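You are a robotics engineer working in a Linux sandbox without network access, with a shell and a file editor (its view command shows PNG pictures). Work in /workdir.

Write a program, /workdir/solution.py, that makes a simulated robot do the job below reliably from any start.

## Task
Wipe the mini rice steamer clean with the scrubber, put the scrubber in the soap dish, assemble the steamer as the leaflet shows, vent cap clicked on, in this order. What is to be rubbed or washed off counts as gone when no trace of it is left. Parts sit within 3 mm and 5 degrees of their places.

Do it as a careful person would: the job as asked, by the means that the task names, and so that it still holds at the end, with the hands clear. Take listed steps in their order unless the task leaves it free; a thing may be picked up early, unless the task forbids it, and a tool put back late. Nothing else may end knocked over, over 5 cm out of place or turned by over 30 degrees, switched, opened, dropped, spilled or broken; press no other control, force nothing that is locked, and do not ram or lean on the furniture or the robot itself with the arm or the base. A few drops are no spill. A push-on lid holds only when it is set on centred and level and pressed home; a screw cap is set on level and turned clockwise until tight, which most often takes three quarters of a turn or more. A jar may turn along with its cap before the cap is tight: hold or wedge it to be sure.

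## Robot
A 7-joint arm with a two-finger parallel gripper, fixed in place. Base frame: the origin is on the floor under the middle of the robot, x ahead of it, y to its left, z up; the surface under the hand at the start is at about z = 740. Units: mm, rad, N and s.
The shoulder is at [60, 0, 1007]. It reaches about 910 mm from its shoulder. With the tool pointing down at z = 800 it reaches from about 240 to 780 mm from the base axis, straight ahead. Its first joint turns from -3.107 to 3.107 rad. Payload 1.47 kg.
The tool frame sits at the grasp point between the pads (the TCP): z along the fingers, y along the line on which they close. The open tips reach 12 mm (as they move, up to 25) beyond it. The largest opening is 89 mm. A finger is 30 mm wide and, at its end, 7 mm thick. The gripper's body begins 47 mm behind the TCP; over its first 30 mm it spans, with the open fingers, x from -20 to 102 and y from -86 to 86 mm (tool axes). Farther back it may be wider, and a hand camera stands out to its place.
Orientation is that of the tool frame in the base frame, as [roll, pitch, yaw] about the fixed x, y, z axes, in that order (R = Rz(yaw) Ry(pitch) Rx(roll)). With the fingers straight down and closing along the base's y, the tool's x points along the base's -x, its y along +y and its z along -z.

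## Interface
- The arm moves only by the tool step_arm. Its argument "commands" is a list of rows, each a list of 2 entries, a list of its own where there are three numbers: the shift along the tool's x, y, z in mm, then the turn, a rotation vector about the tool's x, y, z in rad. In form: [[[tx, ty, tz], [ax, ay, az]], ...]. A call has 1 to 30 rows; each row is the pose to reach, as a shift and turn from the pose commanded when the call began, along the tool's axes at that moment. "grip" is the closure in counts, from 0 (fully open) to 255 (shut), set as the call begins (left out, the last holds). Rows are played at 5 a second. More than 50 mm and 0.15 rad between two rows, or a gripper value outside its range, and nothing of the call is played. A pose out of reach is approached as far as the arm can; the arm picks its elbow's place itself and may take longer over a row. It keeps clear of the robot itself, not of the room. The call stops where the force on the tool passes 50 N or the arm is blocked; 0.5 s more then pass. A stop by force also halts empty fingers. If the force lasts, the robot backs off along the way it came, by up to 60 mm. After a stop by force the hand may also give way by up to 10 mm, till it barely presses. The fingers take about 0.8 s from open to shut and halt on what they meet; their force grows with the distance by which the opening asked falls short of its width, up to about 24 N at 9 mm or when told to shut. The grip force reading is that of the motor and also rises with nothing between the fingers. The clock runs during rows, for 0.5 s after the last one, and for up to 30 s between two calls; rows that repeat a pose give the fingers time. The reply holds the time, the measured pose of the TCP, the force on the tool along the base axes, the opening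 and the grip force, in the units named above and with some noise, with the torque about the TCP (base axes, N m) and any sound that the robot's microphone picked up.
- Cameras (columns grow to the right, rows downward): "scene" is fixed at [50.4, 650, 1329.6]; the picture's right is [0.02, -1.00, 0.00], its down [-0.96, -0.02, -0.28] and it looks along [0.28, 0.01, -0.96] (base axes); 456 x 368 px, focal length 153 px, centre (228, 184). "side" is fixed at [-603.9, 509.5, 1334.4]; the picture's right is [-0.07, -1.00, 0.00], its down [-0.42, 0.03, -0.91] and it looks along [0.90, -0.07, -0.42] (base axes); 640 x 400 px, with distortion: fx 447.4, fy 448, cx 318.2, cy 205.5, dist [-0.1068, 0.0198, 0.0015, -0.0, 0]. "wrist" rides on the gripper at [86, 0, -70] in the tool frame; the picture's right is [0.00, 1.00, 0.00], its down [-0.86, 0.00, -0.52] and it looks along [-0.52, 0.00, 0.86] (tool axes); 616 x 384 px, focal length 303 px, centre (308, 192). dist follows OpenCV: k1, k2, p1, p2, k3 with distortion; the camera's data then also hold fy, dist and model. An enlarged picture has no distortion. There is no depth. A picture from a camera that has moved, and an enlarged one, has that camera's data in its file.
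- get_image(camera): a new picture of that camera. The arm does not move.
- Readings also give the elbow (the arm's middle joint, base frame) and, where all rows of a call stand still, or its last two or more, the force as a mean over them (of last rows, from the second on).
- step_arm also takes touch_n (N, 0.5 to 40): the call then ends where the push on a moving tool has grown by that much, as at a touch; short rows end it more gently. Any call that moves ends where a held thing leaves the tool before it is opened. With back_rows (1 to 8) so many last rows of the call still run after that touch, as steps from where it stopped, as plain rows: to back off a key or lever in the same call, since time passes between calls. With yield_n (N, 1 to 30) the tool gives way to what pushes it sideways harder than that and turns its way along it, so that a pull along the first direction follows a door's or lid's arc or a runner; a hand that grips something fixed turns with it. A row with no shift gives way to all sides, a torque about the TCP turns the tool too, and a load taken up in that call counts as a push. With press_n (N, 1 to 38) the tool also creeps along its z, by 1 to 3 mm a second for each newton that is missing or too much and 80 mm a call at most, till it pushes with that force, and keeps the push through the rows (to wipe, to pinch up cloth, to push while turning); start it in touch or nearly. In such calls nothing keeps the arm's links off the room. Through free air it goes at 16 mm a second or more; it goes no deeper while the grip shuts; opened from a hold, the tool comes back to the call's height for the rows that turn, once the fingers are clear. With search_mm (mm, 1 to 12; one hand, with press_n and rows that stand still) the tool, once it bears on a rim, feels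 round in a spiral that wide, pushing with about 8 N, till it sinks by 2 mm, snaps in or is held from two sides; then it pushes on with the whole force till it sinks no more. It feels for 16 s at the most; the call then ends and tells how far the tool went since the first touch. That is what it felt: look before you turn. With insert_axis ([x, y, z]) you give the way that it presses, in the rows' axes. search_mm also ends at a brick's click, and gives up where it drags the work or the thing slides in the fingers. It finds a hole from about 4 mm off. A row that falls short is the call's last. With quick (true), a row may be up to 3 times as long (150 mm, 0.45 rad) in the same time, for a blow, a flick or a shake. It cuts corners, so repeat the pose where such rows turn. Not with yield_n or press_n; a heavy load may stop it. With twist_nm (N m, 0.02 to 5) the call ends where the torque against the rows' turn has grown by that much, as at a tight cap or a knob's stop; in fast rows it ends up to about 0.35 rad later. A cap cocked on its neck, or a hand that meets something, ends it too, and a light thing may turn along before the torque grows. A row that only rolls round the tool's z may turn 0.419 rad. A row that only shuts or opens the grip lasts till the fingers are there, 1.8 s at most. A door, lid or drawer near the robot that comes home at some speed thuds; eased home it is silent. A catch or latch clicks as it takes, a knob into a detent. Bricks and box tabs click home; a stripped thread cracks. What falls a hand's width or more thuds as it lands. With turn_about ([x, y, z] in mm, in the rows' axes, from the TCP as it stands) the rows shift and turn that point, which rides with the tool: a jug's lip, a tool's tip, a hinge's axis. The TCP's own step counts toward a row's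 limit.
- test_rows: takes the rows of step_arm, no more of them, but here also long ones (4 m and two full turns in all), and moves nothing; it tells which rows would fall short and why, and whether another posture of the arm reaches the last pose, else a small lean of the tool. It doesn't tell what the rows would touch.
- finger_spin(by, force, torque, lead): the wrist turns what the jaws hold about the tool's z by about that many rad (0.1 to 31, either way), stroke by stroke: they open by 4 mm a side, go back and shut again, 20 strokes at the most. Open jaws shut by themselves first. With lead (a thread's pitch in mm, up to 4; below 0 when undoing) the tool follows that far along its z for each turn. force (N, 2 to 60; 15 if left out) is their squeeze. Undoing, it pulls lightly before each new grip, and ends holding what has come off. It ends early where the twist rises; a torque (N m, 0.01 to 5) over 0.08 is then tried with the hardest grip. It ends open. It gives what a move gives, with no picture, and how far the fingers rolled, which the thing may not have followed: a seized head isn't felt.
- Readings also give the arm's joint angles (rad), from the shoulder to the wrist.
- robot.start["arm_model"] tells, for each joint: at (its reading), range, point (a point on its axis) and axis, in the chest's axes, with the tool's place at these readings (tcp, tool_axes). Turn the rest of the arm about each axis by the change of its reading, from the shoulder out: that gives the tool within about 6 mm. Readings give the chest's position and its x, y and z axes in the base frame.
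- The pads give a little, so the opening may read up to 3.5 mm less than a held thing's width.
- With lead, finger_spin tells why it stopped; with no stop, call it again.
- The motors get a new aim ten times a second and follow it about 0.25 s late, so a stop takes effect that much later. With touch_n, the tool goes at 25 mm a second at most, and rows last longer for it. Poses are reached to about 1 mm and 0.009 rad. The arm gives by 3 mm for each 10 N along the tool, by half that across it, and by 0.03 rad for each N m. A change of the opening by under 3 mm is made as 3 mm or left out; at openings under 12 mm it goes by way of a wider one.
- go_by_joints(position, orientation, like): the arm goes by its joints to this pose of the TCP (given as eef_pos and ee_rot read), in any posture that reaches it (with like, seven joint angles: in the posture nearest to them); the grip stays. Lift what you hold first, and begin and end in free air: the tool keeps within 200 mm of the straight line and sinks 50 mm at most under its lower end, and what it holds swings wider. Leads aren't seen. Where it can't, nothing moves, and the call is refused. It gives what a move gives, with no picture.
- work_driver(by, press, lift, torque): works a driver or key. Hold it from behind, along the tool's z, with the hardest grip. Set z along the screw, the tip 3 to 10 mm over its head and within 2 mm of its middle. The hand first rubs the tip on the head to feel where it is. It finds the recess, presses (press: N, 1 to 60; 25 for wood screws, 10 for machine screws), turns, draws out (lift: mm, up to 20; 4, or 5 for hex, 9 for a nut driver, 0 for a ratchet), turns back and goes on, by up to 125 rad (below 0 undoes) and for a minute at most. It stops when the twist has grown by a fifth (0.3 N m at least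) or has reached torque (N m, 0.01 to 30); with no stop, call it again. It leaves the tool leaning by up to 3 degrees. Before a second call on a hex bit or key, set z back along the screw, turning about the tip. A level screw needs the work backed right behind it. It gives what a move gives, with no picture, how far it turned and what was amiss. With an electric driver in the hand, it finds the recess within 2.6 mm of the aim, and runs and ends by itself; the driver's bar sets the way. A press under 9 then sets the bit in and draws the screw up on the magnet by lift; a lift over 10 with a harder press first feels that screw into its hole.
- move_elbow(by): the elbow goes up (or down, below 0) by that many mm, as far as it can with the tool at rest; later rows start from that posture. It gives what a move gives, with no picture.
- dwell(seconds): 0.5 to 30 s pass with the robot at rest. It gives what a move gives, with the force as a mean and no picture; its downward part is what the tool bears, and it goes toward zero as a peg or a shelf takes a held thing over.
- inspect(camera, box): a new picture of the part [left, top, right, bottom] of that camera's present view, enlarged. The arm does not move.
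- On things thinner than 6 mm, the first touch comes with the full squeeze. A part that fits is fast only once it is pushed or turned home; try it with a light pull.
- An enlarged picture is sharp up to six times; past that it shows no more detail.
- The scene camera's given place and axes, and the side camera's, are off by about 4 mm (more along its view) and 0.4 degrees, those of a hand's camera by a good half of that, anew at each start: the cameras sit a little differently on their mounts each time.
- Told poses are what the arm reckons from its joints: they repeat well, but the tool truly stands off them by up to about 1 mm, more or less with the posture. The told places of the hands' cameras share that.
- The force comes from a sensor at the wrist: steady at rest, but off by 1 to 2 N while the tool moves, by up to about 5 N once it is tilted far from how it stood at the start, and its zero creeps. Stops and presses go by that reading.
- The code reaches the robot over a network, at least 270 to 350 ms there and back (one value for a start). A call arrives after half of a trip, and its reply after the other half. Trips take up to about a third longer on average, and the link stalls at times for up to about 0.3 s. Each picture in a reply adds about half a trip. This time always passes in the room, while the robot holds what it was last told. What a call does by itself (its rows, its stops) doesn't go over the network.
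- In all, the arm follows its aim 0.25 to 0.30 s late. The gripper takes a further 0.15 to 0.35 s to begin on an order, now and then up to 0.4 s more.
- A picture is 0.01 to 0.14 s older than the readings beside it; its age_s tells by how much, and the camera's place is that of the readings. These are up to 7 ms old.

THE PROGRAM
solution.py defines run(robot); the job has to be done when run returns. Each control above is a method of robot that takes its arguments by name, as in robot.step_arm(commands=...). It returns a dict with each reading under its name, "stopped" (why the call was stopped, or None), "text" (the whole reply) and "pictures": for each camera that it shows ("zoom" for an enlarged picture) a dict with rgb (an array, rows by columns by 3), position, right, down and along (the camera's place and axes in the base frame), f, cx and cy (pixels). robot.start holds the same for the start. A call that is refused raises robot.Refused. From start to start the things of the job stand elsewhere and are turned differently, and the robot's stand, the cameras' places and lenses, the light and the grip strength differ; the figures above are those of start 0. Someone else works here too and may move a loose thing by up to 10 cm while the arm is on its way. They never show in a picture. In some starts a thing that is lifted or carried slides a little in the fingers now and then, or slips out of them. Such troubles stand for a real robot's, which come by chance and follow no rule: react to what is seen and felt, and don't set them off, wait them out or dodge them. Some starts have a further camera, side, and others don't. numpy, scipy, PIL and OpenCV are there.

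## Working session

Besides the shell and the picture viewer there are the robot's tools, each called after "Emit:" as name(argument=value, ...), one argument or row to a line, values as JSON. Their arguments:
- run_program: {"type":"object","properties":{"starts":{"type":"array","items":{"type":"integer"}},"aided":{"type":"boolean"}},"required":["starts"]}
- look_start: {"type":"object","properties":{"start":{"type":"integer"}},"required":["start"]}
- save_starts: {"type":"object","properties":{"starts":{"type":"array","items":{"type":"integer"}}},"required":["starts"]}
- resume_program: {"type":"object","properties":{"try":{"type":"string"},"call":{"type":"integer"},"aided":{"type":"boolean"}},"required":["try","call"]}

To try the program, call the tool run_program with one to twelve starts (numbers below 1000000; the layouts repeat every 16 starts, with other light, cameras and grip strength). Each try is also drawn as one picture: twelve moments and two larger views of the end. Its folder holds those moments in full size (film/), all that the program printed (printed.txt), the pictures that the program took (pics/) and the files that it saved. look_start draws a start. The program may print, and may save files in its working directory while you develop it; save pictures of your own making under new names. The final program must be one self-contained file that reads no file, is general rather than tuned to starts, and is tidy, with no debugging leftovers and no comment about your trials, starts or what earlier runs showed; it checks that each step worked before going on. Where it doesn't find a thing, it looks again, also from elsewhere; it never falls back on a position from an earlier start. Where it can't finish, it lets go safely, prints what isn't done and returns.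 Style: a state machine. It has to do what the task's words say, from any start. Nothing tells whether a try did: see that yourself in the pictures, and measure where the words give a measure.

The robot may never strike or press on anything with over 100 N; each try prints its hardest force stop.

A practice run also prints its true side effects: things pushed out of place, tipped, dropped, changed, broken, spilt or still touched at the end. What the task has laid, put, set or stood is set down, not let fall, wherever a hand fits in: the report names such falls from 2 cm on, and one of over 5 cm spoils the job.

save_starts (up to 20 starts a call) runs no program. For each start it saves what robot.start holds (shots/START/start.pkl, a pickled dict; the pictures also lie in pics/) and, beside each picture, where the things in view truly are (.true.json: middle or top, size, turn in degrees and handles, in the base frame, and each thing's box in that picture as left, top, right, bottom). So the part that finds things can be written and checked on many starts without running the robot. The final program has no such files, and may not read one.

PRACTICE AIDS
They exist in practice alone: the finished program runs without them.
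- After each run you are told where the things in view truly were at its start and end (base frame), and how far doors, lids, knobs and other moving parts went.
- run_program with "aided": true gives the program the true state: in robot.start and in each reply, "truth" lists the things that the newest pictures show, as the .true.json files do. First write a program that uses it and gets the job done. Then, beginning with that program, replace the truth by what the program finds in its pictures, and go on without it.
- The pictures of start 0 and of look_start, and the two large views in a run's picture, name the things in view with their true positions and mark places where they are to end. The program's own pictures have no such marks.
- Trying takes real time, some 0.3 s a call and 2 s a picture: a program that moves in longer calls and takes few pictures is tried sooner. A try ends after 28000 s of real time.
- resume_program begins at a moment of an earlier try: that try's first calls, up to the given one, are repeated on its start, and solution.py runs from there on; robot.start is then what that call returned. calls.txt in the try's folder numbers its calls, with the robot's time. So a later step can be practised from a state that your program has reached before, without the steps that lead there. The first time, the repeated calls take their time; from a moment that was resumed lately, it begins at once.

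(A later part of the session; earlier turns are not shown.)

Emit:
run_program(
  starts=[112,5121,20114,300115,116,7157,80118,119,6120,440121,122,91323],
)

```text
start 112: the program ran to its end; ended at 863 s after 436 calls; force stops 0; side effects: none; picture: runs/045_start112/film.png
truly, at the start (base frame, mm): scrubber middle [350.0, 709.0, 809.0], turned 135.0 degrees; mini rice steamer middle [396.0, 485.0, 812.0], turned -40.0 degrees; wand dish top [257.0, 344.0, 744.0], turned -133.0 degrees; mini steamer pot middle [151.0, 579.0, 787.0], turned 135.0 degrees; steam basket middle [561.0, 122.0, 761.0], turned 134.0 degrees; sealing ring middle [619.0, 320.0, 752.0], turned -46.0 degrees; mini steamer lid middle [205.0, 767.0, 776.0], turned 73.0 degrees; steam valve middle [76.0, 702.0, 754.0], turned 135.0 degrees; drip cup middle [332.0, 267.0, 764.0], turned -31.0 degrees; paddle holder middle [23.0, 644.0, 771.0], turned 30.0 degrees; mini rice paddle middle [722.0, 217.0, 750.0], turned 84.0 degrees; vent cap middle [508.0, 238.0, 757.0], turned 134.0 degrees; soap dish middle [257.0, 344.0, 747.0], turned -133.0 degrees
truly, at the end (base frame, mm): scrubber middle [257.0, 345.0, 809.0], turned -168.0 degrees; mini rice steamer middle [396.0, 485.0, 812.0], turned -40.0 degrees; wand dish top [257.0, 344.0, 744.0], turned -133.0 degrees; mini steamer pot middle [393.0, 486.0, 829.0], turned 50.0 degrees; steam basket middle [394.0, 486.0, 858.0], turned 165.0 degrees; sealing ring middle [393.0, 486.0, 870.0], turned -10.0 degrees; mini steamer lid middle [398.0, 492.0, 903.0], turned -40.0 degrees; steam valve middle [420.0, 518.0, 911.0], turned 96.0 degrees; drip cup middle [476.0, 417.0, 824.0], turned -40.0 degrees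; paddle holder middle [311.0, 555.0, 823.0], turned -40.0 degrees; mini rice paddle middle [308.0, 558.0, 880.0], turned -40.0 degrees; vent cap middle [420.0, 519.0, 915.0], turned 170.0 degrees; dish tray middle [180.0, 685.0, 746.0], turned -45.0 degrees; soap dish middle [257.0, 344.0, 747.0], turned -133.0 degrees; leaflet middle [684.0, 663.0, 873.0], turned -33.0 degrees
pick (pot): the pot is no longer where it was
The steamer is clean and assembled.

start 5121: the program ran to its end; ended at 1027 s after 556 calls; force stops 0; side effects: none; picture: runs/045_start5121/film.png
truly, at the start (base frame, mm): scrubber middle [549.0, 252.0, 809.0], turned 85.0 degrees; mini rice steamer middle [470.0, 65.0, 812.0], turned -90.0 degrees; wand dish top [277.0, 95.0, 744.0], turned 52.0 degrees; mini steamer pot middle [322.0, 321.0, 787.0], turned 85.0 degrees; steam basket middle [330.0, -294.0, 761.0], turned 90.0 degrees; sealing ring middle [511.0, -198.0, 752.0], turned 90.0 degrees; mini steamer lid middle [500.0, 401.0, 776.0], turned 23.0 degrees; steam valve middle [368.0, 457.0, 754.0], turned 85.0 degrees; drip cup middle [286.0, -38.0, 764.0], turned -147.0 degrees; paddle holder middle [289.0, 461.0, 771.0], turned -20.0 degrees; mini rice paddle middle [511.0, -338.0, 750.0], turned 39.0 degrees; vent cap middle [373.0, -174.0, 757.0], turned 90.0 degrees
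truly, at the end (base frame, mm): scrubber middle [549.0, 252.0, 809.0], turned 85.0 degrees; mini rice steamer middle [470.0, 65.0, 812.0], turned -90.0 degrees; wand dish top [277.0, 95.0, 744.0], turned 52.0 degrees; mini steamer pot middle [322.0, 321.0, 787.0], turned 85.0 degrees; steam basket middle [330.0, -294.0, 761.0], turned 90.0 degrees; sealing ring middle [511.0, -198.0, 752.0], turned 90.0 degrees; mini steamer lid middle [500.0, 401.0, 776.0], turned 23.0 degrees; steam valve middle [368.0, 457.0, 754.0], turned 85.0 degrees; drip cup middle [286.0, -38.0, 764.0], turned -147.0 degrees; paddle holder middle [289.0, 461.0, 771.0], turned -20.0 degrees; mini rice paddle middle [511.0, -338.0, 750.0], turned 39.0 degrees; vent cap middle [373.0, -174.0, 757.0], turned 90.0 degrees; dish tray middle [428.0, -239.0, 746.0], turned -90.0 degrees; leaflet middle [773.0, 1.0, 873.0], turned -83.0 degrees
survey (start): the steamer is not to be seen
survey (start): the steamer is not to be seen
survey (start): the steamer is not to be seen
survey (start): the steamer is not to be seen
survey (start): the steamer is not to be seen
survey (start): the steamer is not to be seen
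survey (start): the steamer is not to be seen
survey (start): the steamer is not to be seen
survey (start): the steamer is not to be seen
survey (start): the steamer is not to be seen
survey (start): the steamer is not to be seen
survey (start): the steamer is not to be seen
survey (start): the steamer is not to be seen
survey (start): the steamer is not to be seen
survey (start): the steamer is not to be seen
survey (start): the steamer is not to be seen
survey (start): the steamer is not to be seen
Not done: wiping the steamer, placing the scrubber, placing the pot, placing the basket, placing the sealing ring, placing the lid, placing the valve, placing the vent cap, placing the drip cup, placing the paddle holder, placing the paddle

start 20114: the program ran to its end; ended at 820 s after 434 calls; force stops 0; side effects: none; picture: runs/045_start20114/film.png
truly, at the start (base frame, mm): scrubber middle [598.0, 208.0, 809.0], turned 90.0 degrees; mini rice steamer middle [522.0, 12.0, 812.0], turned -97.0 degrees; wand dish top [335.0, 10.0, 744.0], turned -90.0 degrees; mini steamer pot middle [365.0, 255.0, 787.0], turned 90.0 degrees; steam basket middle [374.0, -355.0, 761.0], turned 90.0 degrees; sealing ring middle [555.0, -260.0, 752.0], turned 90.0 degrees; mini steamer lid middle [535.0, 351.0, 776.0], turned 28.0 degrees; steam valve middle [398.0, 395.0, 754.0], turned 90.0 degrees; drip cup middle [328.0, -125.0, 764.0], turned 18.0 degrees; paddle holder middle [319.0, 392.0, 771.0], turned -15.0 degrees; mini rice paddle middle [554.0, -400.0, 750.0], turned 39.0 degrees; vent cap middle [417.0, -235.0, 757.0], turned 90.0 degrees
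truly, at the end (base frame, mm): scrubber middle [335.0, 11.0, 809.0], turned -44.0 degrees; mini rice steamer middle [522.0, 12.0, 812.0], turned -97.0 degrees; wand dish top [335.0, 10.0, 744.0], turned -90.0 degrees; mini steamer pot middle [522.0, 15.0, 829.0], turned -6.0 degrees; steam basket middle [524.0, 16.0, 858.0], turned 144.0 degrees; sealing ring middle [522.0, 15.0, 870.0], turned 113.0 degrees; mini steamer lid middle [527.0, 14.0, 903.0], turned -97.0 degrees; steam valve middle [562.0, 10.0, 911.0], turned 55.0 degrees; drip cup middle [509.0, -92.0, 824.0], turned -97.0 degrees; paddle holder middle [534.0, 121.0, 823.0], turned -97.0 degrees; mini rice paddle middle [534.0, 126.0, 880.0], turned -97.0 degrees; vent cap middle [562.0, 9.0, 915.0], turned 129.0 degrees; dish tray middle [460.0, 310.0, 746.0], turned -90.0 degrees; leaflet middle [838.0, 123.0, 873.0], turned -75.0 degrees; soap dish middle [335.0, 10.0, 747.0], turned -90.0 degrees
pick (sealing ring): the sealing ring is no longer where it was
The steamer is clean and assembled.

start 300115: the program ran to its end; ended at 817 s after 407 calls; force stops 0; side effects: none; picture: runs/045_start300115/film.png
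truly, at the start (base frame, mm): scrubber middle [369.0, 650.0, 809.0], turned 137.0 degrees; mini rice steamer middle [424.0, 438.0, 812.0], turned -45.0 degrees; wand dish top [304.0, 305.0, 744.0], turned 162.0 degrees; mini steamer pot middle [176.0, 511.0, 787.0], turned 137.0 degrees; steam basket middle [580.0, 64.0, 761.0], turned 133.0 degrees; sealing ring middle [649.0, 257.0, 752.0], turned 133.0 degrees; mini steamer lid middle [221.0, 701.0, 776.0], turned 75.0 degrees; steam valve middle [96.0, 630.0, 754.0], turned 137.0 degrees; drip cup middle [400.0, 228.0, 764.0], turned -140.0 degrees; paddle holder middle [45.0, 570.0, 771.0], turned 32.0 degrees; mini rice paddle middle [743.0, 153.0, 750.0], turned 81.0 degrees; vent cap middle [481.0, 131.0, 757.0], turned -14.0 degrees
truly, at the end (base frame, mm): scrubber middle [305.0, 305.0, 809.0], turned -144.0 degrees; mini rice steamer middle [424.0, 438.0, 812.0], turned -45.0 degrees; wand dish top [305.0, 305.0, 744.0], turned 162.0 degrees; mini steamer pot middle [422.0, 440.0, 829.0], turned 62.0 degrees; steam basket middle [423.0, 441.0, 858.0], turned 178.0 degrees; sealing ring middle [420.0, 440.0, 870.0], turned 163.0 degrees; mini steamer lid middle [427.0, 444.0, 903.0], turned -45.0 degrees; steam valve middle [452.0, 469.0, 911.0], turned 89.0 degrees; drip cup middle [499.0, 365.0, 824.0], turned 135.0 degrees; paddle holder middle [345.0, 516.0, 823.0], turned -44.0 degrees; mini rice paddle middle [342.0, 519.0, 880.0], turned -44.0 degrees; vent cap middle [452.0, 469.0, 915.0], turned 33.0 degrees; dish tray middle [200.0, 618.0, 746.0], turned -43.0 degrees; soap dish middle [305.0, 305.0, 747.0], turned 162.0 degrees; leaflet middle [677.0, 740.0, 873.0], turned -43.0 degrees
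The steamer is clean and assembled.

start 116: the program ran to its end; ended at 812 s after 424 calls; force stops 0; side effects: none; picture: runs/045_start116/film.png
truly, at the start (base frame, mm): scrubber middle [338.0, 627.0, 809.0], turned 131.0 degrees; mini rice steamer middle [419.0, 446.0, 812.0], turned -46.0 degrees; wand dish top [342.0, 274.0, 744.0], turned 156.0 degrees; mini steamer pot middle [131.0, 510.0, 787.0], turned 131.0 degrees; steam basket middle [571.0, 83.0, 761.0], turned 135.0 degrees; sealing ring middle [631.0, 278.0, 752.0], turned 135.0 degrees; mini steamer lid middle [196.0, 694.0, 776.0], turned 69.0 degrees; steam valve middle [64.0, 638.0, 754.0], turned 131.0 degrees; drip cup middle [448.0, 158.0, 768.0], turned 35.0 degrees; paddle holder middle [7.0, 583.0, 771.0], turned 26.0 degrees; mini rice paddle middle [730.0, 179.0, 750.0], turned 83.0 degrees; vent cap middle [516.0, 198.0, 757.0], turned 135.0 degrees; soap dish middle [342.0, 274.0, 747.0], turned 156.0 degrees
truly, at the end (base frame, mm): scrubber middle [342.0, 273.0, 809.0], turned 31.0 degrees; mini rice steamer middle [419.0, 446.0, 812.0], turned -46.0 degrees; wand dish top [342.0, 274.0, 744.0], turned 156.0 degrees; mini steamer pot middle [417.0, 447.0, 829.0], turned 38.0 degrees; steam basket middle [418.0, 447.0, 858.0], turned -177.0 degrees; sealing ring middle [417.0, 448.0, 870.0], turned 162.0 degrees; mini steamer lid middle [422.0, 451.0, 903.0], turned -46.0 degrees; steam valve middle [447.0, 476.0, 911.0], turned 105.0 degrees; drip cup middle [491.0, 368.0, 824.0], turned -46.0 degrees; paddle holder middle [342.0, 525.0, 823.0], turned -46.0 degrees; mini rice paddle middle [339.0, 528.0, 880.0], turned -46.0 degrees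; vent cap middle [447.0, 476.0, 915.0], turned 164.0 degrees; dish tray middle [167.0, 614.0, 746.0], turned -49.0 degrees; soap dish middle [342.0, 274.0, 747.0], turned 156.0 degrees
The steamer is clean and assembled.

start 7157: the program ran to its end; ended at 787 s after 419 calls; force stops 0; side effects: none; picture: runs/045_start7157/film.png
truly, at the start (base frame, mm): scrubber middle [541.0, 105.0, 809.0], turned 91.0 degrees; mini rice steamer middle [451.0, -85.0, 812.0], turned -92.0 degrees; wand dish top [276.0, -47.0, 744.0], turned -76.0 degrees; mini steamer pot middle [307.0, 149.0, 787.0], turned 91.0 degrees; steam basket middle [327.0, -448.0, 761.0], turned 87.0 degrees; sealing ring middle [513.0, -363.0, 752.0], turned 87.0 degrees; mini steamer lid middle [476.0, 248.0, 776.0], turned 29.0 degrees; steam valve middle [338.0, 290.0, 754.0], turned 91.0 degrees; drip cup middle [296.0, -197.0, 764.0], turned 99.0 degrees; paddle holder middle [260.0, 285.0, 771.0], turned -14.0 degrees; mini rice paddle middle [505.0, -503.0, 750.0], turned 36.0 degrees; vent cap middle [350.0, -333.0, 757.0], turned -126.0 degrees
truly, at the end (base frame, mm): scrubber middle [276.0, -48.0, 809.0], turned -60.0 degrees; mini rice steamer middle [451.0, -85.0, 812.0], turned -92.0 degrees; wand dish top [276.0, -47.0, 744.0], turned -76.0 degrees; mini steamer pot middle [451.0, -81.0, 829.0], turned 14.0 degrees; steam basket middle [451.0, -81.0, 858.0], turned 130.0 degrees; sealing ring middle [451.0, -83.0, 870.0], turned 114.0 degrees; mini steamer lid middle [457.0, -83.0, 903.0], turned -92.0 degrees; steam valve middle [492.0, -84.0, 911.0], turned 27.0 degrees; drip cup middle [448.0, -190.0, 824.0], turned 89.0 degrees; paddle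 holder middle [454.0, 25.0, 823.0], turned -92.0 degrees; mini rice paddle middle [454.0, 30.0, 880.0], turned -92.0 degrees; vent cap middle [492.0, -84.0, 915.0], turned -98.0 degrees; dish tray middle [401.0, 206.0, 746.0], turned -89.0 degrees; soap dish middle [276.0, -47.0, 747.0], turned -76.0 degrees; leaflet middle [774.0, -77.0, 873.0], turned -91.0 degrees
The steamer is clean and assembled.

start 80118: the program ran to its end; ended at 749 s after 406 calls; force stops 0; side effects: none; picture: runs/045_start80118/film.png
truly, at the start (base frame, mm): scrubber middle [546.0, 150.0, 809.0], turned 88.0 degrees; mini rice steamer middle [472.0, -35.0, 812.0], turned -87.0 degrees; wand dish top [280.0, -13.0, 744.0], turned -15.0 degrees; mini steamer pot middle [315.0, 207.0, 787.0], turned 88.0 degrees; steam basket middle [330.0, -398.0, 761.0], turned 85.0 degrees; sealing ring middle [519.0, -319.0, 752.0], turned 85.0 degrees; mini steamer lid middle [489.0, 296.0, 776.0], turned 26.0 degrees; steam valve middle [354.0, 345.0, 754.0], turned 88.0 degrees; drip cup middle [322.0, -233.0, 768.0], turned 52.0 degrees; paddle holder middle [275.0, 345.0, 771.0], turned -17.0 degrees; mini rice paddle middle [507.0, -459.0, 750.0], turned 33.0 degrees; vent cap middle [383.0, -283.0, 757.0], turned 85.0 degrees; dish tray middle [433.0, -352.0, 746.0], turned -95.0 degrees
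truly, at the end (base frame, mm): scrubber middle [280.0, -13.0, 809.0], turned 135.0 degrees; mini rice steamer middle [472.0, -35.0, 812.0], turned -87.0 degrees; wand dish top [280.0, -13.0, 744.0], turned -15.0 degrees; mini steamer pot middle [471.0, -31.0, 829.0], turned 3.0 degrees; steam basket middle [472.0, -31.0, 858.0], turned 133.0 degrees; sealing ring middle [472.0, -33.0, 870.0], turned 118.0 degrees; mini steamer lid middle [477.0, -33.0, 903.0], turned -87.0 degrees; steam valve middle [513.0, -31.0, 911.0], turned 48.0 degrees; drip cup middle [477.0, -139.0, 824.0], turned 93.0 degrees; paddle holder middle [466.0, 75.0, 823.0], turned -87.0 degrees; mini rice paddle middle [466.0, 80.0, 880.0], turned -87.0 degrees; vent cap middle [512.0, -31.0, 915.0], turned 118.0 degrees; dish tray middle [413.0, 258.0, 746.0], turned -92.0 degrees; soap dish middle [280.0, -13.0, 747.0], turned -15.0 degrees; leaflet middle [779.0, -21.0, 873.0], turned -79.0 degrees
The steamer is clean and assembled.

start 119: the program ran to its end; ended at 800 s after 416 calls; force stops 0; side effects: none; picture: runs/045_start119/film.png
truly, at the start (base frame, mm): scrubber middle [637.0, 195.0, 809.0], turned 88.0 degrees; mini rice steamer middle [514.0, 14.0, 812.0], turned -87.0 degrees; wand dish top [347.0, 52.0, 744.0], turned -94.0 degrees; mini steamer pot middle [406.0, 251.0, 787.0], turned 88.0 degrees; steam basket middle [367.0, -349.0, 761.0], turned 90.0 degrees; sealing ring middle [548.0, -254.0, 752.0], turned 90.0 degrees; mini steamer lid middle [579.0, 341.0, 776.0], turned 26.0 degrees; steam valve middle [444.0, 390.0, 754.0], turned 88.0 degrees; drip cup middle [352.0, -121.0, 764.0], turned 137.0 degrees; paddle holder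 middle [365.0, 389.0, 771.0], turned -17.0 degrees; mini rice paddle middle [548.0, -394.0, 750.0], turned 39.0 degrees; vent cap middle [395.0, -235.0, 757.0], turned 7.0 degrees; dish tray middle [503.0, 303.0, 746.0], turned -92.0 degrees
truly, at the end (base frame, mm): scrubber middle [348.0, 52.0, 809.0], turned 129.0 degrees; mini rice steamer middle [514.0, 14.0, 812.0], turned -87.0 degrees; wand dish top [347.0, 52.0, 744.0], turned -94.0 degrees; mini steamer pot middle [512.0, 18.0, 829.0], turned 1.0 degrees; steam basket middle [514.0, 18.0, 858.0], turned 138.0 degrees; sealing ring middle [513.0, 16.0, 870.0], turned 108.0 degrees; mini steamer lid middle [520.0, 16.0, 903.0], turned -87.0 degrees; steam valve middle [555.0, 18.0, 911.0], turned 49.0 degrees; drip cup middle [519.0, -90.0, 824.0], turned 93.0 degrees; paddle holder middle [508.0, 123.0, 823.0], turned -87.0 degrees; mini rice paddle middle [508.0, 128.0, 880.0], turned -87.0 degrees; vent cap middle [555.0, 18.0, 915.0], turned 25.0 degrees; soap dish middle [347.0, 52.0, 747.0], turned -94.0 degrees; dish tray middle [503.0, 303.0, 746.0], turned -92.0 degrees; leaflet middle [842.0, -85.0, 873.0], turned -88.0 degrees
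The steamer is clean and assembled.

start 6120: the program ran to its end; ended at 809 s after 419 calls; force stops 0; side effects: none; picture: runs/045_start6120/film.png
truly, at the start (base frame, mm): scrubber middle [282.0, 625.0, 809.0], turned 127.0 degrees; mini rice steamer middle [353.0, 438.0, 812.0], turned -45.0 degrees; wand dish top [257.0, 283.0, 744.0], turned 46.0 degrees; mini steamer pot middle [67.0, 522.0, 787.0], turned 127.0 degrees; steam basket middle [514.0, 82.0, 761.0], turned 133.0 degrees; sealing ring middle [583.0, 275.0, 752.0], turned 133.0 degrees; mini steamer lid middle [145.0, 701.0, 776.0], turned 65.0 degrees; steam valve middle [10.0, 654.0, 754.0], turned 127.0 degrees; drip cup middle [386.0, 198.0, 768.0], turned -33.0 degrees; paddle holder middle [-51.0, 604.0, 771.0], turned 22.0 degrees; mini rice paddle middle [678.0, 172.0, 750.0], turned 81.0 degrees; vent cap middle [475.0, 198.0, 757.0], turned -49.0 degrees; dish tray middle [110.0, 623.0, 746.0], turned -53.0 degrees
truly, at the end (base frame, mm): scrubber middle [256.0, 283.0, 809.0], turned -158.0 degrees; mini rice steamer middle [353.0, 438.0, 812.0], turned -45.0 degrees; wand dish top [257.0, 283.0, 744.0], turned 46.0 degrees; mini steamer pot middle [349.0, 441.0, 829.0], turned 37.0 degrees; steam basket middle [350.0, 442.0, 858.0], turned 178.0 degrees; sealing ring middle [350.0, 439.0, 870.0], turned 163.0 degrees; mini steamer lid middle [356.0, 444.0, 903.0], turned -45.0 degrees; steam valve middle [381.0, 469.0, 911.0], turned 109.0 degrees; drip cup middle [427.0, 364.0, 824.0], turned -45.0 degrees; paddle holder middle [276.0, 516.0, 823.0], turned -45.0 degrees; mini rice paddle middle [272.0, 519.0, 880.0], turned -45.0 degrees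; vent cap middle [381.0, 469.0, 915.0], turned -18.0 degrees; dish tray middle [110.0, 623.0, 746.0], turned -53.0 degrees; soap dish middle [257.0, 283.0, 747.0], turned 46.0 degrees; leaflet middle [600.0, 670.0, 873.0], turned -53.0 degrees
The steamer is clean and assembled.

start 440121: the program ran to its end; ended at 918 s after 473 calls; force stops 0; side effects: none; picture: runs/045_start440121/film.png
truly, at the start (base frame, mm): scrubber middle [348.0, 634.0, 809.0], turned 133.0 degrees; mini rice steamer middle [411.0, 431.0, 812.0], turned -45.0 degrees; wand dish top [299.0, 317.0, 744.0], turned -43.0 degrees; mini steamer pot middle [145.0, 509.0, 787.0], turned 133.0 degrees; steam basket middle [571.0, 67.0, 761.0], turned 133.0 degrees; sealing ring middle [651.0, 249.0, 752.0], turned 133.0 degrees; mini steamer lid middle [204.0, 695.0, 776.0], turned 71.0 degrees; steam valve middle [74.0, 634.0, 754.0], turned 133.0 degrees; drip cup middle [442.0, 176.0, 768.0], turned 131.0 degrees; paddle holder middle [19.0, 578.0, 771.0], turned 28.0 degrees; mini rice paddle middle [734.0, 158.0, 750.0], turned 81.0 degrees; vent cap middle [521.0, 185.0, 757.0], turned 133.0 degrees
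truly, at the end (base frame, mm): scrubber middle [299.0, 317.0, 809.0], turned -165.0 degrees; mini rice steamer middle [411.0, 431.0, 812.0], turned -45.0 degrees; wand dish top [299.0, 317.0, 744.0], turned -43.0 degrees; mini steamer pot middle [407.0, 433.0, 829.0], turned 30.0 degrees; steam basket middle [409.0, 433.0, 858.0], turned 179.0 degrees; sealing ring middle [409.0, 433.0, 870.0], turned 163.0 degrees; mini steamer lid middle [413.0, 437.0, 903.0], turned -44.0 degrees; steam valve middle [438.0, 462.0, 911.0], turned 103.0 degrees; drip cup middle [485.0, 357.0, 824.0], turned 136.0 degrees; paddle holder middle [332.0, 509.0, 823.0], turned -45.0 degrees; mini rice paddle middle [328.0, 513.0, 880.0], turned -45.0 degrees; vent cap middle [438.0, 462.0, 915.0], turned 178.0 degrees; dish tray middle [177.0, 614.0, 746.0], turned -47.0 degrees; soap dish middle [299.0, 317.0, 747.0], turned -43.0 degrees; leaflet middle [720.0, 587.0, 873.0], turned -38.0 degrees
pick (pot): the pot is no longer where it was
The steamer is clean and assembled.

start 122: the program ran to its end; ended at 791 s after 418 calls; force stops 0; side effects: none; picture: runs/045_start122/film.png
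truly, at the start (base frame, mm): scrubber middle [276.0, 641.0, 809.0], turned 135.0 degrees; mini rice steamer middle [339.0, 454.0, 812.0], turned 44.0 degrees; wand dish top [227.0, 297.0, 744.0], turned 121.0 degrees; mini steamer pot middle [78.0, 509.0, 787.0], turned 135.0 degrees; steam basket middle [510.0, 72.0, 761.0], turned 135.0 degrees; sealing ring middle [571.0, 268.0, 752.0], turned 135.0 degrees; mini steamer lid middle [130.0, 697.0, 776.0], turned 73.0 degrees; steam valve middle [2.0, 631.0, 754.0], turned 135.0 degrees; drip cup middle [391.0, 288.0, 764.0], turned 135.0 degrees; paddle holder middle [-51.0, 573.0, 771.0], turned 30.0 degrees; mini rice paddle middle [670.0, 169.0, 750.0], turned 84.0 degrees; vent cap middle [456.0, 188.0, 757.0], turned 135.0 degrees
truly, at the end (base frame, mm): scrubber middle [227.0, 296.0, 809.0], turned -164.0 degrees; mini rice steamer middle [339.0, 454.0, 812.0], turned 44.0 degrees; wand dish top [227.0, 297.0, 744.0], turned 121.0 degrees; mini steamer pot middle [336.0, 451.0, 829.0], turned 135.0 degrees; steam basket middle [337.0, 452.0, 858.0], turned 179.0 degrees; sealing ring middle [337.0, 451.0, 870.0], turned 164.0 degrees; mini steamer lid middle [333.0, 457.0, 903.0], turned 44.0 degrees; steam valve middle [309.0, 481.0, 911.0], turned 107.0 degrees; drip cup middle [415.0, 526.0, 824.0], turned -136.0 degrees; paddle holder middle [260.0, 377.0, 823.0], turned 44.0 degrees; mini rice paddle middle [257.0, 374.0, 880.0], turned 44.0 degrees; vent cap middle [309.0, 482.0, 916.0], turned 165.0 degrees; soap dish middle [227.0, 297.0, 747.0], turned 121.0 degrees; dish tray middle [106.0, 615.0, 746.0], turned -45.0 degrees; dish tray middle [540.0, 181.0, 746.0], turned -45.0 degrees
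The steamer is clean and assembled.

start 91323: the program ran to its end; ended at 822 s after 429 calls; force stops 0; side effects: none; picture: runs/045_start91323/film.png
truly, at the start (base frame, mm): scrubber middle [276.0, 641.0, 809.0], turned 135.0 degrees; mini rice steamer middle [341.0, 451.0, 812.0], turned -43.0 degrees; wand dish top [197.0, 342.0, 744.0], turned 125.0 degrees; mini steamer pot middle [78.0, 509.0, 787.0], turned 135.0 degrees; steam basket middle [508.0, 49.0, 761.0], turned -116.0 degrees; sealing ring middle [566.0, 271.0, 752.0], turned 135.0 degrees; mini steamer lid middle [130.0, 697.0, 776.0], turned 73.0 degrees; steam valve middle [2.0, 631.0, 754.0], turned 135.0 degrees; drip cup middle [298.0, 226.0, 764.0], turned -142.0 degrees; paddle holder middle [-51.0, 573.0, 771.0], turned 30.0 degrees; mini rice paddle middle [666.0, 172.0, 750.0], turned 84.0 degrees; vent cap middle [382.0, 128.0, 757.0], turned 40.0 degrees; soap dish middle [197.0, 342.0, 747.0], turned 125.0 degrees
truly, at the end (base frame, mm): scrubber middle [198.0, 342.0, 809.0], turned -175.0 degrees; mini rice steamer middle [341.0, 451.0, 812.0], turned -43.0 degrees; wand dish top [197.0, 342.0, 744.0], turned 125.0 degrees; mini steamer pot middle [337.0, 453.0, 829.0], turned 48.0 degrees; steam basket middle [337.0, 454.0, 858.0], turned -53.0 degrees; sealing ring middle [339.0, 452.0, 870.0], turned 167.0 degrees; mini steamer lid middle [342.0, 456.0, 903.0], turned -43.0 degrees; steam valve middle [366.0, 483.0, 911.0], turned 107.0 degrees; drip cup middle [417.0, 378.0, 824.0], turned 137.0 degrees; paddle holder middle [260.0, 525.0, 823.0], turned -43.0 degrees; mini rice paddle middle [257.0, 528.0, 880.0], turned -43.0 degrees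; vent cap middle [366.0, 482.0, 915.0], turned 88.0 degrees; dish tray middle [106.0, 615.0, 746.0], turned -45.0 degrees; soap dish middle [197.0, 342.0, 747.0], turned 125.0 degrees; leaflet middle [537.0, 712.0, 873.0], turned -42.0 degrees
The steamer is clean and assembled.
```

```bash
cd /workdir; ls runs/045_start5121 runs/045_start5121/pics | head -80; cat runs/045_start5121/printed.txt | head -40; wc -l src/*.py
```

```text
runs/045_start5121:
calls.txt
film
film.png
pics
printed.txt
solution.py

runs/045_start5121/pics:
000_scene.json
000_scene.png
000_side.json
000_side.png
000_wrist.json
000_wrist.png
007_wrist.json
007_wrist.png
011_wrist.json
011_wrist.png
017_wrist.json
017_wrist.png
022_wrist.json
022_wrist.png
026_wrist.json
026_wrist.png
031_wrist.json
031_wrist.png
036_wrist.json
036_wrist.png
041_wrist.json
041_wrist.png
046_wrist.json
046_wrist.png
050_wrist.json
050_wrist.png
054_wrist.json
054_wrist.png
059_wrist.json
059_wrist.png
063_wrist.json
063_wrist.png
068_wrist.json
068_wrist.png
073_wrist.json
073_wrist.png
078_wrist.json
078_wrist.png
082_wrist.json
082_wrist.png
087_wrist.json
087_wrist.png
090_wrist.json
090_wrist.png
094_wrist.json
094_wrist.png
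099_wrist.json
099_wrist.png
103_wrist.json
103_wrist.png
108_wrist.json
108_wrist.png
114_wrist.json
114_wrist.png
120_wrist.json
120_wrist.png
123_wrist.json
123_wrist.png
128_wrist.json
128_wrist.png
131_wrist.json
131_wrist.png
135_wrist.json
135_wrist.png
138_wrist.json
138_wrist.png
142_wrist.json
142_wrist.png
146_wrist.json
146_wrist.png
152_wrist.json
survey (start): the steamer is not to be seen
survey (start): the steamer is not to be seen
survey (start): the steamer is not to be seen
survey (start): the steamer is not to be seen
survey (start): the steamer is not to be seen
survey (start): the steamer is not to be seen
survey (start): the steamer is not to be seen
survey (start): the steamer is not to be seen
survey (start): the steamer is not to be seen
survey (start): the steamer is not to be seen
survey (start): the steamer is not to be seen
survey (start): the steamer is not to be seen
survey (start): the steamer is not to be seen
survey (start): the steamer is not to be seen
survey (start): the steamer is not to be seen
survey (start): the steamer is not to be seen
survey (start): the steamer is not to be seen
Not done: wiping the steamer, placing the scrubber, placing the pot, placing the basket, placing the sealing ring, placing the lid, placing the valve, placing the vent cap, placing the drip cup, placing the paddle holder, placing the paddle
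  137 src/10_geometry.py
  241 src/20_shapes.py
  351 src/30_vision.py
  253 src/40_arm.py
  237 src/50_plan.py
  585 src/60_job.py
 1804 total
```

```bash
cd /workdir; cat src/30_vision.py
```

```text
# ---------------------------------------------------------------------------------------
# Seeing: a shape's edges are projected into a picture and drawn onto the edges there.
# ---------------------------------------------------------------------------------------

# log(red / green), log(blue / green), the spread round them, the least and most brightness
COLOURS = {
    'green': (-0.65, -0.52, 0.35, 30, 999), 'yellow': (0.16, -0.90, 0.35, 70, 999),
    'orange': (0.64, -0.45, 0.38, 60, 999), 'red': (0.95, -0.04, 0.42, 45, 999),
    'teal': (-0.40, 0.18, 0.17, 45, 200), 'cream': (0.04, -0.15, 0.09, 115, 999),
    'white': (0.00, -0.06, 0.08, 110, 999), 'grey': (-0.04, 0.01, 0.12, 55, 190),
    'slate': (-0.04, 0.02, 0.16, 15, 190), 'dark': (0.00, -0.03, 0.20, 0, 105),
    'blue': (-0.38, 0.46, 0.22, 35, 999), 'wood': (0.15, -0.32, 0.13, 45, 999)}


def hues(rgb):
    log = np.log(rgb + 5)
    return np.stack([log[..., 0] - log[..., 1], log[..., 2] - log[..., 1]], axis=-1)


def likeness(rgb, colour):
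    """From 0 to 1: how well each pixel matches the named colour."""
    red, blue, spread, dimmest, brightest = COLOURS[colour]
    away = np.linalg.norm(hues(rgb) - np.float32([red, blue]), axis=-1) / spread
    value = rgb.max(axis=-1)
    return np.clip(2.2 - 1.7 * away, 0, 1) * (value >= dimmest) * (value <= brightest)


def white_balance(rgb):
    """Gains for red, green and blue that give the table its usual colour."""
    rgb = cv2.blur(rgb.astype(np.float32), (5, 5))
    seen, wood = hues(rgb)[rgb.max(axis=-1) > 50], np.array(COLOURS['wood'][:2])
    found = wood
    for within in (0.22, 0.12, 0.08):
        near = np.linalg.norm(seen - found, axis=1) < within
        if near.mean() > 0.05:
            found = np.median(seen[near], axis=0)
    red, blue = np.exp(wood - found)
    return np.float32([red, 1, blue])


class View:
    """A picture, its camera's pose, and the (shape, pose) pairs known to be in the way."""

    def __init__(self, picture, camera, gains=1.0, screens=()):
        self.rgb = cv2.GaussianBlur(picture['rgb'].astype(np.float32), (0, 0), 0.8) * gains
        self.camera, self.screens = camera, list(screens)
        self.focal = picture['f']
        self.centre = np.array([picture['cx'], picture['cy']]) - 0.5

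    def project(self, points):
        local = apply(inverse(self.camera), points)
        depth = np.maximum(local[..., 2], 1.0)
        return local[..., :2] / depth[..., None] * self.focal + self.centre, depth

    def on_plane(self, pixels, z):
        rays = np.c_[(np.atleast_2d(pixels) - self.centre) / self.focal,
                     np.ones(len(np.atleast_2d(pixels)))] @ self.camera[:3, :3].T
        eye = self.camera[:3, 3]
        return eye + rays * ((z - eye[2]) / np.minimum(rays[:, 2:], -1e-3))

    def shows(self, points, margin=1.5):
        pixels, depth = self.project(points)
        seen = (depth > 25) & (pixels > 3).all(1) & (pixels < np.array(self.rgb.shape[1::-1]) - 4).all(1)
        for shape, where in self.screens:
            local = inverse(where)
            for solid in shape.solids:
                seen &= ~solid.hides(apply(local, points), apply(local, self.camera[:3, 3]), margin)
        return seen

    def sample(self, pixels, image=None):
        pixels = pixels.astype(np.float32)
        return cv2.remap(self.rgb if image is None else image, pixels[..., 0], pixels[..., 1],
                         cv2.INTER_LINEAR, borderMode=cv2.BORDER_REPLICATE)


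def channels(rgb, shade):
    """Brightness, red against green and blue against both."""
    return rgb @ np.array([[shade / 3, 0.7, -0.35], [shade / 3, -0.7, -0.35],
                           [shade / 3, 0, 0.7]], np.float32)


def along_loop(loop, spacing):
    """Evenly spaced points on a closed line, and its direction at each."""
    steps = np.roll(loop, -1, 0) - loop
    lengths = np.linalg.norm(steps, axis=1)
    ends = np.cumsum(lengths)
    count = max(16, int(ends[-1] / spacing))
    at = (np.arange(count) + 0.5) * ends[-1] / count
    i = np.searchsorted(ends, at)
    directions = unit(steps[i])
    return loop[i] + directions * (at - ends[i] + lengths[i])[:, None], directions


def inside(polygon, pixels):
    polygon = polygon.astype(np.float32)
    return np.array([cv2.pointPolygonTest(polygon, (float(u), float(v)), False) >= 0
                     for u, v in pixels])


def edges(shape, where, view, spacing=None):
    """The shape's edge points that the view should show, their directions and their signs."""
    spacing = spacing or shape.size / 18
    eye = apply(inverse(where), view.camera[:3, 3])
    parts = []
    for solid in shape.solids:
        pixels, depth = view.project(apply(where, solid.points))
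        if solid.outlined and depth.min() > 5:
            order = cv2.convexHull(pixels.astype(np.float32), returnPoints=False)[:, 0]
            parts.append((*along_loop(solid.points[order], spacing), Rim(None)))
    parts += [(*along_loop(rim.points, spacing), rim) for rim in shape.rims]
    found = [np.zeros((0, 7))]
    for points, directions, rim in parts:
        if rim.window is None:
            seen = np.ones(len(points), bool)
            for solid in shape.solids:
                seen &= ~solid.hides(points, eye, -0.35)
        else:
            seen = inside(view.project(apply(where, rim.window))[0],
                          view.project(apply(where, points))[0])
        if rim.near:
            seen &= (np.cross(directions, UP) * unit(eye - points)).sum(axis=1) > 0.05
        found.append(np.c_[points, directions, np.full(len(points), rim.bright)][seen])
    found = np.vstack(found)
    found = found[view.shows(apply(where, found[:, :3]))]
    return found[:, :3], found[:, 3:6], found[:, 6]


def normals_in(view, where, points, directions):
    """The pixels of edge points, their depths, and the normals that point out of a rim."""
    pixels, depth = view.project(apply(where, points))
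    tangents = unit(view.project(apply(where, points + 0.1 * directions))[0] - pixels)
    return pixels, depth, tangents[:, ::-1] * [-1, 1]


def match(shape, where, view, reach):
    """Finds the picture's edge within reach of each of the shape's edge points.
    Gives the points, the pixels found, the normals, and which were found at all."""
    points, directions, bright = edges(shape, where, view)
    if len(points) < 8:
        return np.zeros((0, 3)), np.zeros((0, 2)), np.zeros((0, 2)), np.zeros(0, bool)
    pixels, depth, normals = normals_in(view, where, points, directions)
    span = max(2.5, reach * view.focal / np.median(depth))
    offsets = np.arange(-np.ceil(span) - 1.5, np.ceil(span) + 1.6, 0.5)
    across = pixels[:, None] + normals[:, None] * offsets[:, None]
    aside = normals[:, None, ::-1] * [1, -1]
    profile = channels(sum(view.sample(across + k * aside) for k in (-1.5, 0, 1.5)) / 3, shape.shade)
    slope = (profile[:, 4:] - profile[:, :-4]) / 2
    strength = np.linalg.norm(slope, axis=2) * (slope[..., 0] * bright[:, None] <= 0)
    before, here, after = strength[:, :-2], strength[:, 1:-1], strength[:, 2:]
    offsets = offsets[3:-3]
    worth = np.sqrt(here) * ((here > before) & (here >= after) & (here > 2.0)) \
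        * np.exp(-0.7 * (offsets / span) ** 2)
    pick = (np.arange(len(points)), worth.argmax(axis=1))
    a, b, c = before[pick], here[pick], after[pick]
    offset = offsets[pick[1]] + 0.25 * (a - c) / np.minimum(a - 2 * b + c, -1e-6)
    found = worth[pick] > 0
    return points, pixels + normals * np.where(found, offset, 0)[:, None], normals, found


class Fit:
    """A pose with the share of the edge points that agree with it, and their number."""

    def __init__(self, where, share, count):
        self.pose, self.share, self.count = where, share, count

    def good(self, share=0.6, count=25):
        return self.share >= share and self.count >= count

    def score(self):
        return (self.share - 0.3) * self.count ** 0.5


def misses(view, where, points, targets, normals):
    """How far each point lies from its edge, in mm at the point."""
    pixels, depth = view.project(apply(where, points))
    return ((pixels - targets) * normals).sum(1) * depth / view.focal


def all_misses(views, where, matches):
    return np.concatenate([misses(view, where, points[found], targets[found], normals[found])
                           for view, (points, targets, normals, found) in zip(views, matches)])


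def adjust(residuals, spread, start, scale, worth=60):
    """Robust least squares for parameters that are expected within spread of zero.
    The residuals count as that many independent ones at most."""
    x, free = start.copy(), np.flatnonzero(spread)
    for _ in range(4):
        r = residuals(x)
        J = np.stack([(residuals(x + 1e-3 * spread * (np.arange(len(x)) == i)) - r) / 1e-3
                      for i in free], axis=1)
        weights = min(1, worth / max(len(r), 1)) / (scale ** 2 * (1 + (r / scale) ** 2) ** 2)
        x[free] -= spread[free] * np.linalg.solve(
            (J.T * weights) @ J + np.eye(len(free)), (J.T * weights) @ r + x[free] / spread[free])
    return x


def fit(shape, guess, views, spread, reach, pivot=None):
    """Refines a pose. spread: how far it may shift along and turn about the pivot's axes."""
    pivot = upright(apply(guess, shape.middle)) if pivot is None else pivot
    rest, spread = inverse(pivot) @ guess, np.array(spread, float)

    def placed(x):
        return pivot @ pose(x[:3], x[3:]) @ rest

    x = np.zeros(6)
    for within in [r for r in (reach, reach, reach / 2, reach / 4) if r > 1.2] + [1.2, 0.8]:
        matches = [match(shape, placed(x), view, within) for view in views]
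        x = adjust(lambda y: all_misses(views, placed(y), matches), spread, x, max(0.35, within / 2.5))
    count = sum(len(m[0]) for m in matches)
    grain = max(np.linalg.norm(view.camera[:3, 3] - placed(x)[:3, 3]) / view.focal for view in views)
    agreeing = (np.abs(all_misses(views, placed(x), matches)) < 0.4 + 0.7 * grain).sum()
    return Fit(placed(x), agreeing / max(count, 1), count)


def turned(shape, where, turn):
    """The pose turned about the shape's middle."""
    middle = apply(where, shape.middle)
    return pose(middle, turn) @ shifted(where, -middle)


def scan(shape, guesses, view, reach, plane=((1, 0, 0), (0, 1, 0))):
    """Shifts each guess to the best place within reach in a plane; the best of them first."""
    pixel = view.project(apply(guesses[0], shape.middle))[1] / view.focal
    step = max(reach / 8, pixel, 1.0)
    image = cv2.GaussianBlur(channels(view.rgb, shape.shade), (0, 0), 0.6 * step / pixel)
    slopes = [cv2.Sobel(image, cv2.CV_32F, *axis) * (step / pixel / 8) for axis in ((1, 0), (0, 1))]
    grid = np.arange(-(reach // step), reach // step + 1) * step
    shifts = np.stack(np.meshgrid(grid, grid), axis=-1).reshape(-1, 2) @ np.array(plane, float)
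    ranked = []
    for where in guesses:
        points, directions, _ = edges(shape, where, view, min(shape.size / 9, 5))
        if len(points) < 8:
            ranked.append((-np.inf, where))
            continue
        normals = normals_in(view, where, points, directions)[2].astype(np.float32)
        pixels = view.project(apply(where, points) + shifts[:, None])[0]
        du, dv = (view.sample(pixels, s) for s in slopes)
        nu, nv = normals[:, :1], normals[:, 1:]
        across = np.linalg.norm(du * nu + dv * nv, axis=2)
        along = np.linalg.norm(du * nv - dv * nu, axis=2)
        scores = (np.tanh(np.maximum(across - along, 0) / 10) - 0.25).sum(axis=1)
        ranked.append((scores.max(), shifted(where, shifts[scores.argmax()])))
    return [where for _, where in sorted(ranked, key=lambda pair: -pair[0])]


def colour_share(shape, where, view):
    """How well the shape's spots show their colours."""
    share = 1.0
    for colour, spots in shape.spots.items():
        spots = apply(where, spots)
        spots = spots[view.shows(spots, 0)]
        share *= likeness(view.sample(view.project(spots)[0][None]), colour).mean() if len(spots) else 0
    return share


def candidates(shape, view, z):
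    """Places at height z where the colours are those of the shape, with bare ground round it."""
    height, width = view.rgb.shape[:2]
    corners = view.on_plane([(0, 0), (width, 0), (0, height), (width, height)], z)
    low = np.maximum(corners.min(axis=0), view.camera[:3, 3] - 600)
    high = np.minimum(corners.max(axis=0), view.camera[:3, 3] + 600)
    grid = np.stack(np.meshgrid(np.arange(low[0], high[0], 4), np.arange(low[1], high[1], 4), [z]),
                    axis=-1).reshape(-1, 3)
    images = {colour: likeness(view.rgb, colour).astype(np.float32)
              for colour in (*shape.spots, 'wood', 'blue')}
    ground = np.maximum(images['wood'], images['blue'])

    def shown(image, places, offsets):
        pixels = view.project(places[:, None] + offsets)[0]
        within = ((pixels > 0) & (pixels < [width, height])).all(axis=2)
        return within * np.vstack([view.sample(pixels[i:i + 30000], image)
                                   for i in range(0, len(pixels), 30000)])

    points = apply(shape.rest, shape.points)
    sides = circle(1, 0)[::3]
    outline = points[(points @ sides.T).argmax(axis=0)] * [1, 1, 0] + 7 * sides
    found = [np.zeros((0, 5))]
    for yaw in np.arange(24) * PI / 12 if shape.symmetry and shape.radius < 85 else [0]:
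        turn, places, scores = upright((0, 0, 0), yaw), grid, np.ones(len(grid))
        for colour, spots in shape.spots.items():
            if len(places):
                scores = scores * shown(images[colour], places, apply(turn @ shape.rest, spots)).mean(axis=1)
                places, scores = places[scores > 0.45], scores[scores > 0.45]
        if len(places):
            bare = np.maximum(*[shown(ground, places, apply(turn, outline) + UP * level_z)
                                for level_z in (0, points[:, 2].max())])
            found.append(np.c_[scores ** 2 * bare.mean(axis=1), places, np.full(len(places), yaw)])
    found, best = np.vstack(found), []
    while len(best) < 3 and len(found) and found[:, 0].max() > 0.15:
        _, *place, yaw = found[found[:, 0].argmax()]
        best.append(upright(place, yaw) @ shape.rest)
        found = found[np.linalg.norm(found[:, 1:4] - place, axis=1) > max(shape.size, 25)]
    return best


def share_in_view(shape, where, view):
    return view.shows(apply(where, shape.skin[::5]), 0).mean()


def right_way_round(shape, found, view, spread, pivot=None):
    """The fit, or that of the shape's lookalike pose if it explains the picture better."""
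    if shape.lookalike is None:
        return found
    return max(found, fit(shape, found.pose @ shape.lookalike, [view], spread, 3, pivot), key=Fit.score)


def best_fit(shape, starts, view, spread, pivot=None):
    """The best of the fits from several first guesses."""
    fits = [fit(shape, where, [view], spread, 3, pivot) for where in starts]
    if not any(found.good(0.85) for found in fits):
        fits += [fit(shape, found.pose, [view], spread, 7, pivot) for found in fits]
    return right_way_round(shape, max(fits, key=Fit.score), view, spread, pivot)


def fit_resting(shape, guess, view, reach):
    """Fits a shape that rests as the guess does, within reach of it but turned any way."""
    spread = (8, 8, 2.5, 0, 0, 0)
    if not shape.symmetry:
        return best_fit(shape, scan(shape, [guess], view, reach), view, spread)
    count = 36 if shape.size < 60 else 90
    if shape.radius > 85:  # round but for small marks, so its middle can be found first
        guess = best_fit(shape, scan(shape, [guess], view, reach), view, spread).pose
        reach, count = 0, 120
    starts = []
    guesses = [turned(shape, guess, UP * 2 * PI * k / count) for k in range(count)]
    for where in scan(shape, guesses, view, reach):
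        if len(starts) < 3 and all(angle_between(where, other) > 0.5 for other in starts):
            starts.append(where)
    return best_fit(shape, starts, view, spread[:5] + (0.15,))


def fit_tipped(shape, guess, view, z, reach):
    """Fits a shape that has its lowest point at about height z and may be propped up on one side."""
    flat = turned(shape, guess, -tipping(guess))
    guesses = [flat] + [turned(shape, flat, level(way) * tilt)
                        for tilt in (0.06, 0.13, 0.2, 0.28) for way in np.arange(12) * PI / 6]
    guesses = [raised(where, z - apply(where, shape.points)[:, 2].min()) for where in guesses]
    spread = (5, 5, 3, 0.04, 0.04, 0.1 * bool(shape.symmetry))
    return best_fit(shape, scan(shape, guesses, view, reach)[:4], view, spread)


def detect(shape, view, z, tipped=False):
    """The fits of a shape that rests at about height z, anywhere in the view."""
    fits = [fit_resting(shape, guess, view, 10) for guess in candidates(shape, view, z)]
    if tipped and not any(found.good(0.7) for found in fits):
        fits = [fit_tipped(shape, found.pose, view, z, 16) for found in fits]
    return [found for found in fits if found.good(0.7) and colour_share(shape, found.pose, view) > 0.6
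            and share_in_view(shape, found.pose, view) > 0.85]
```

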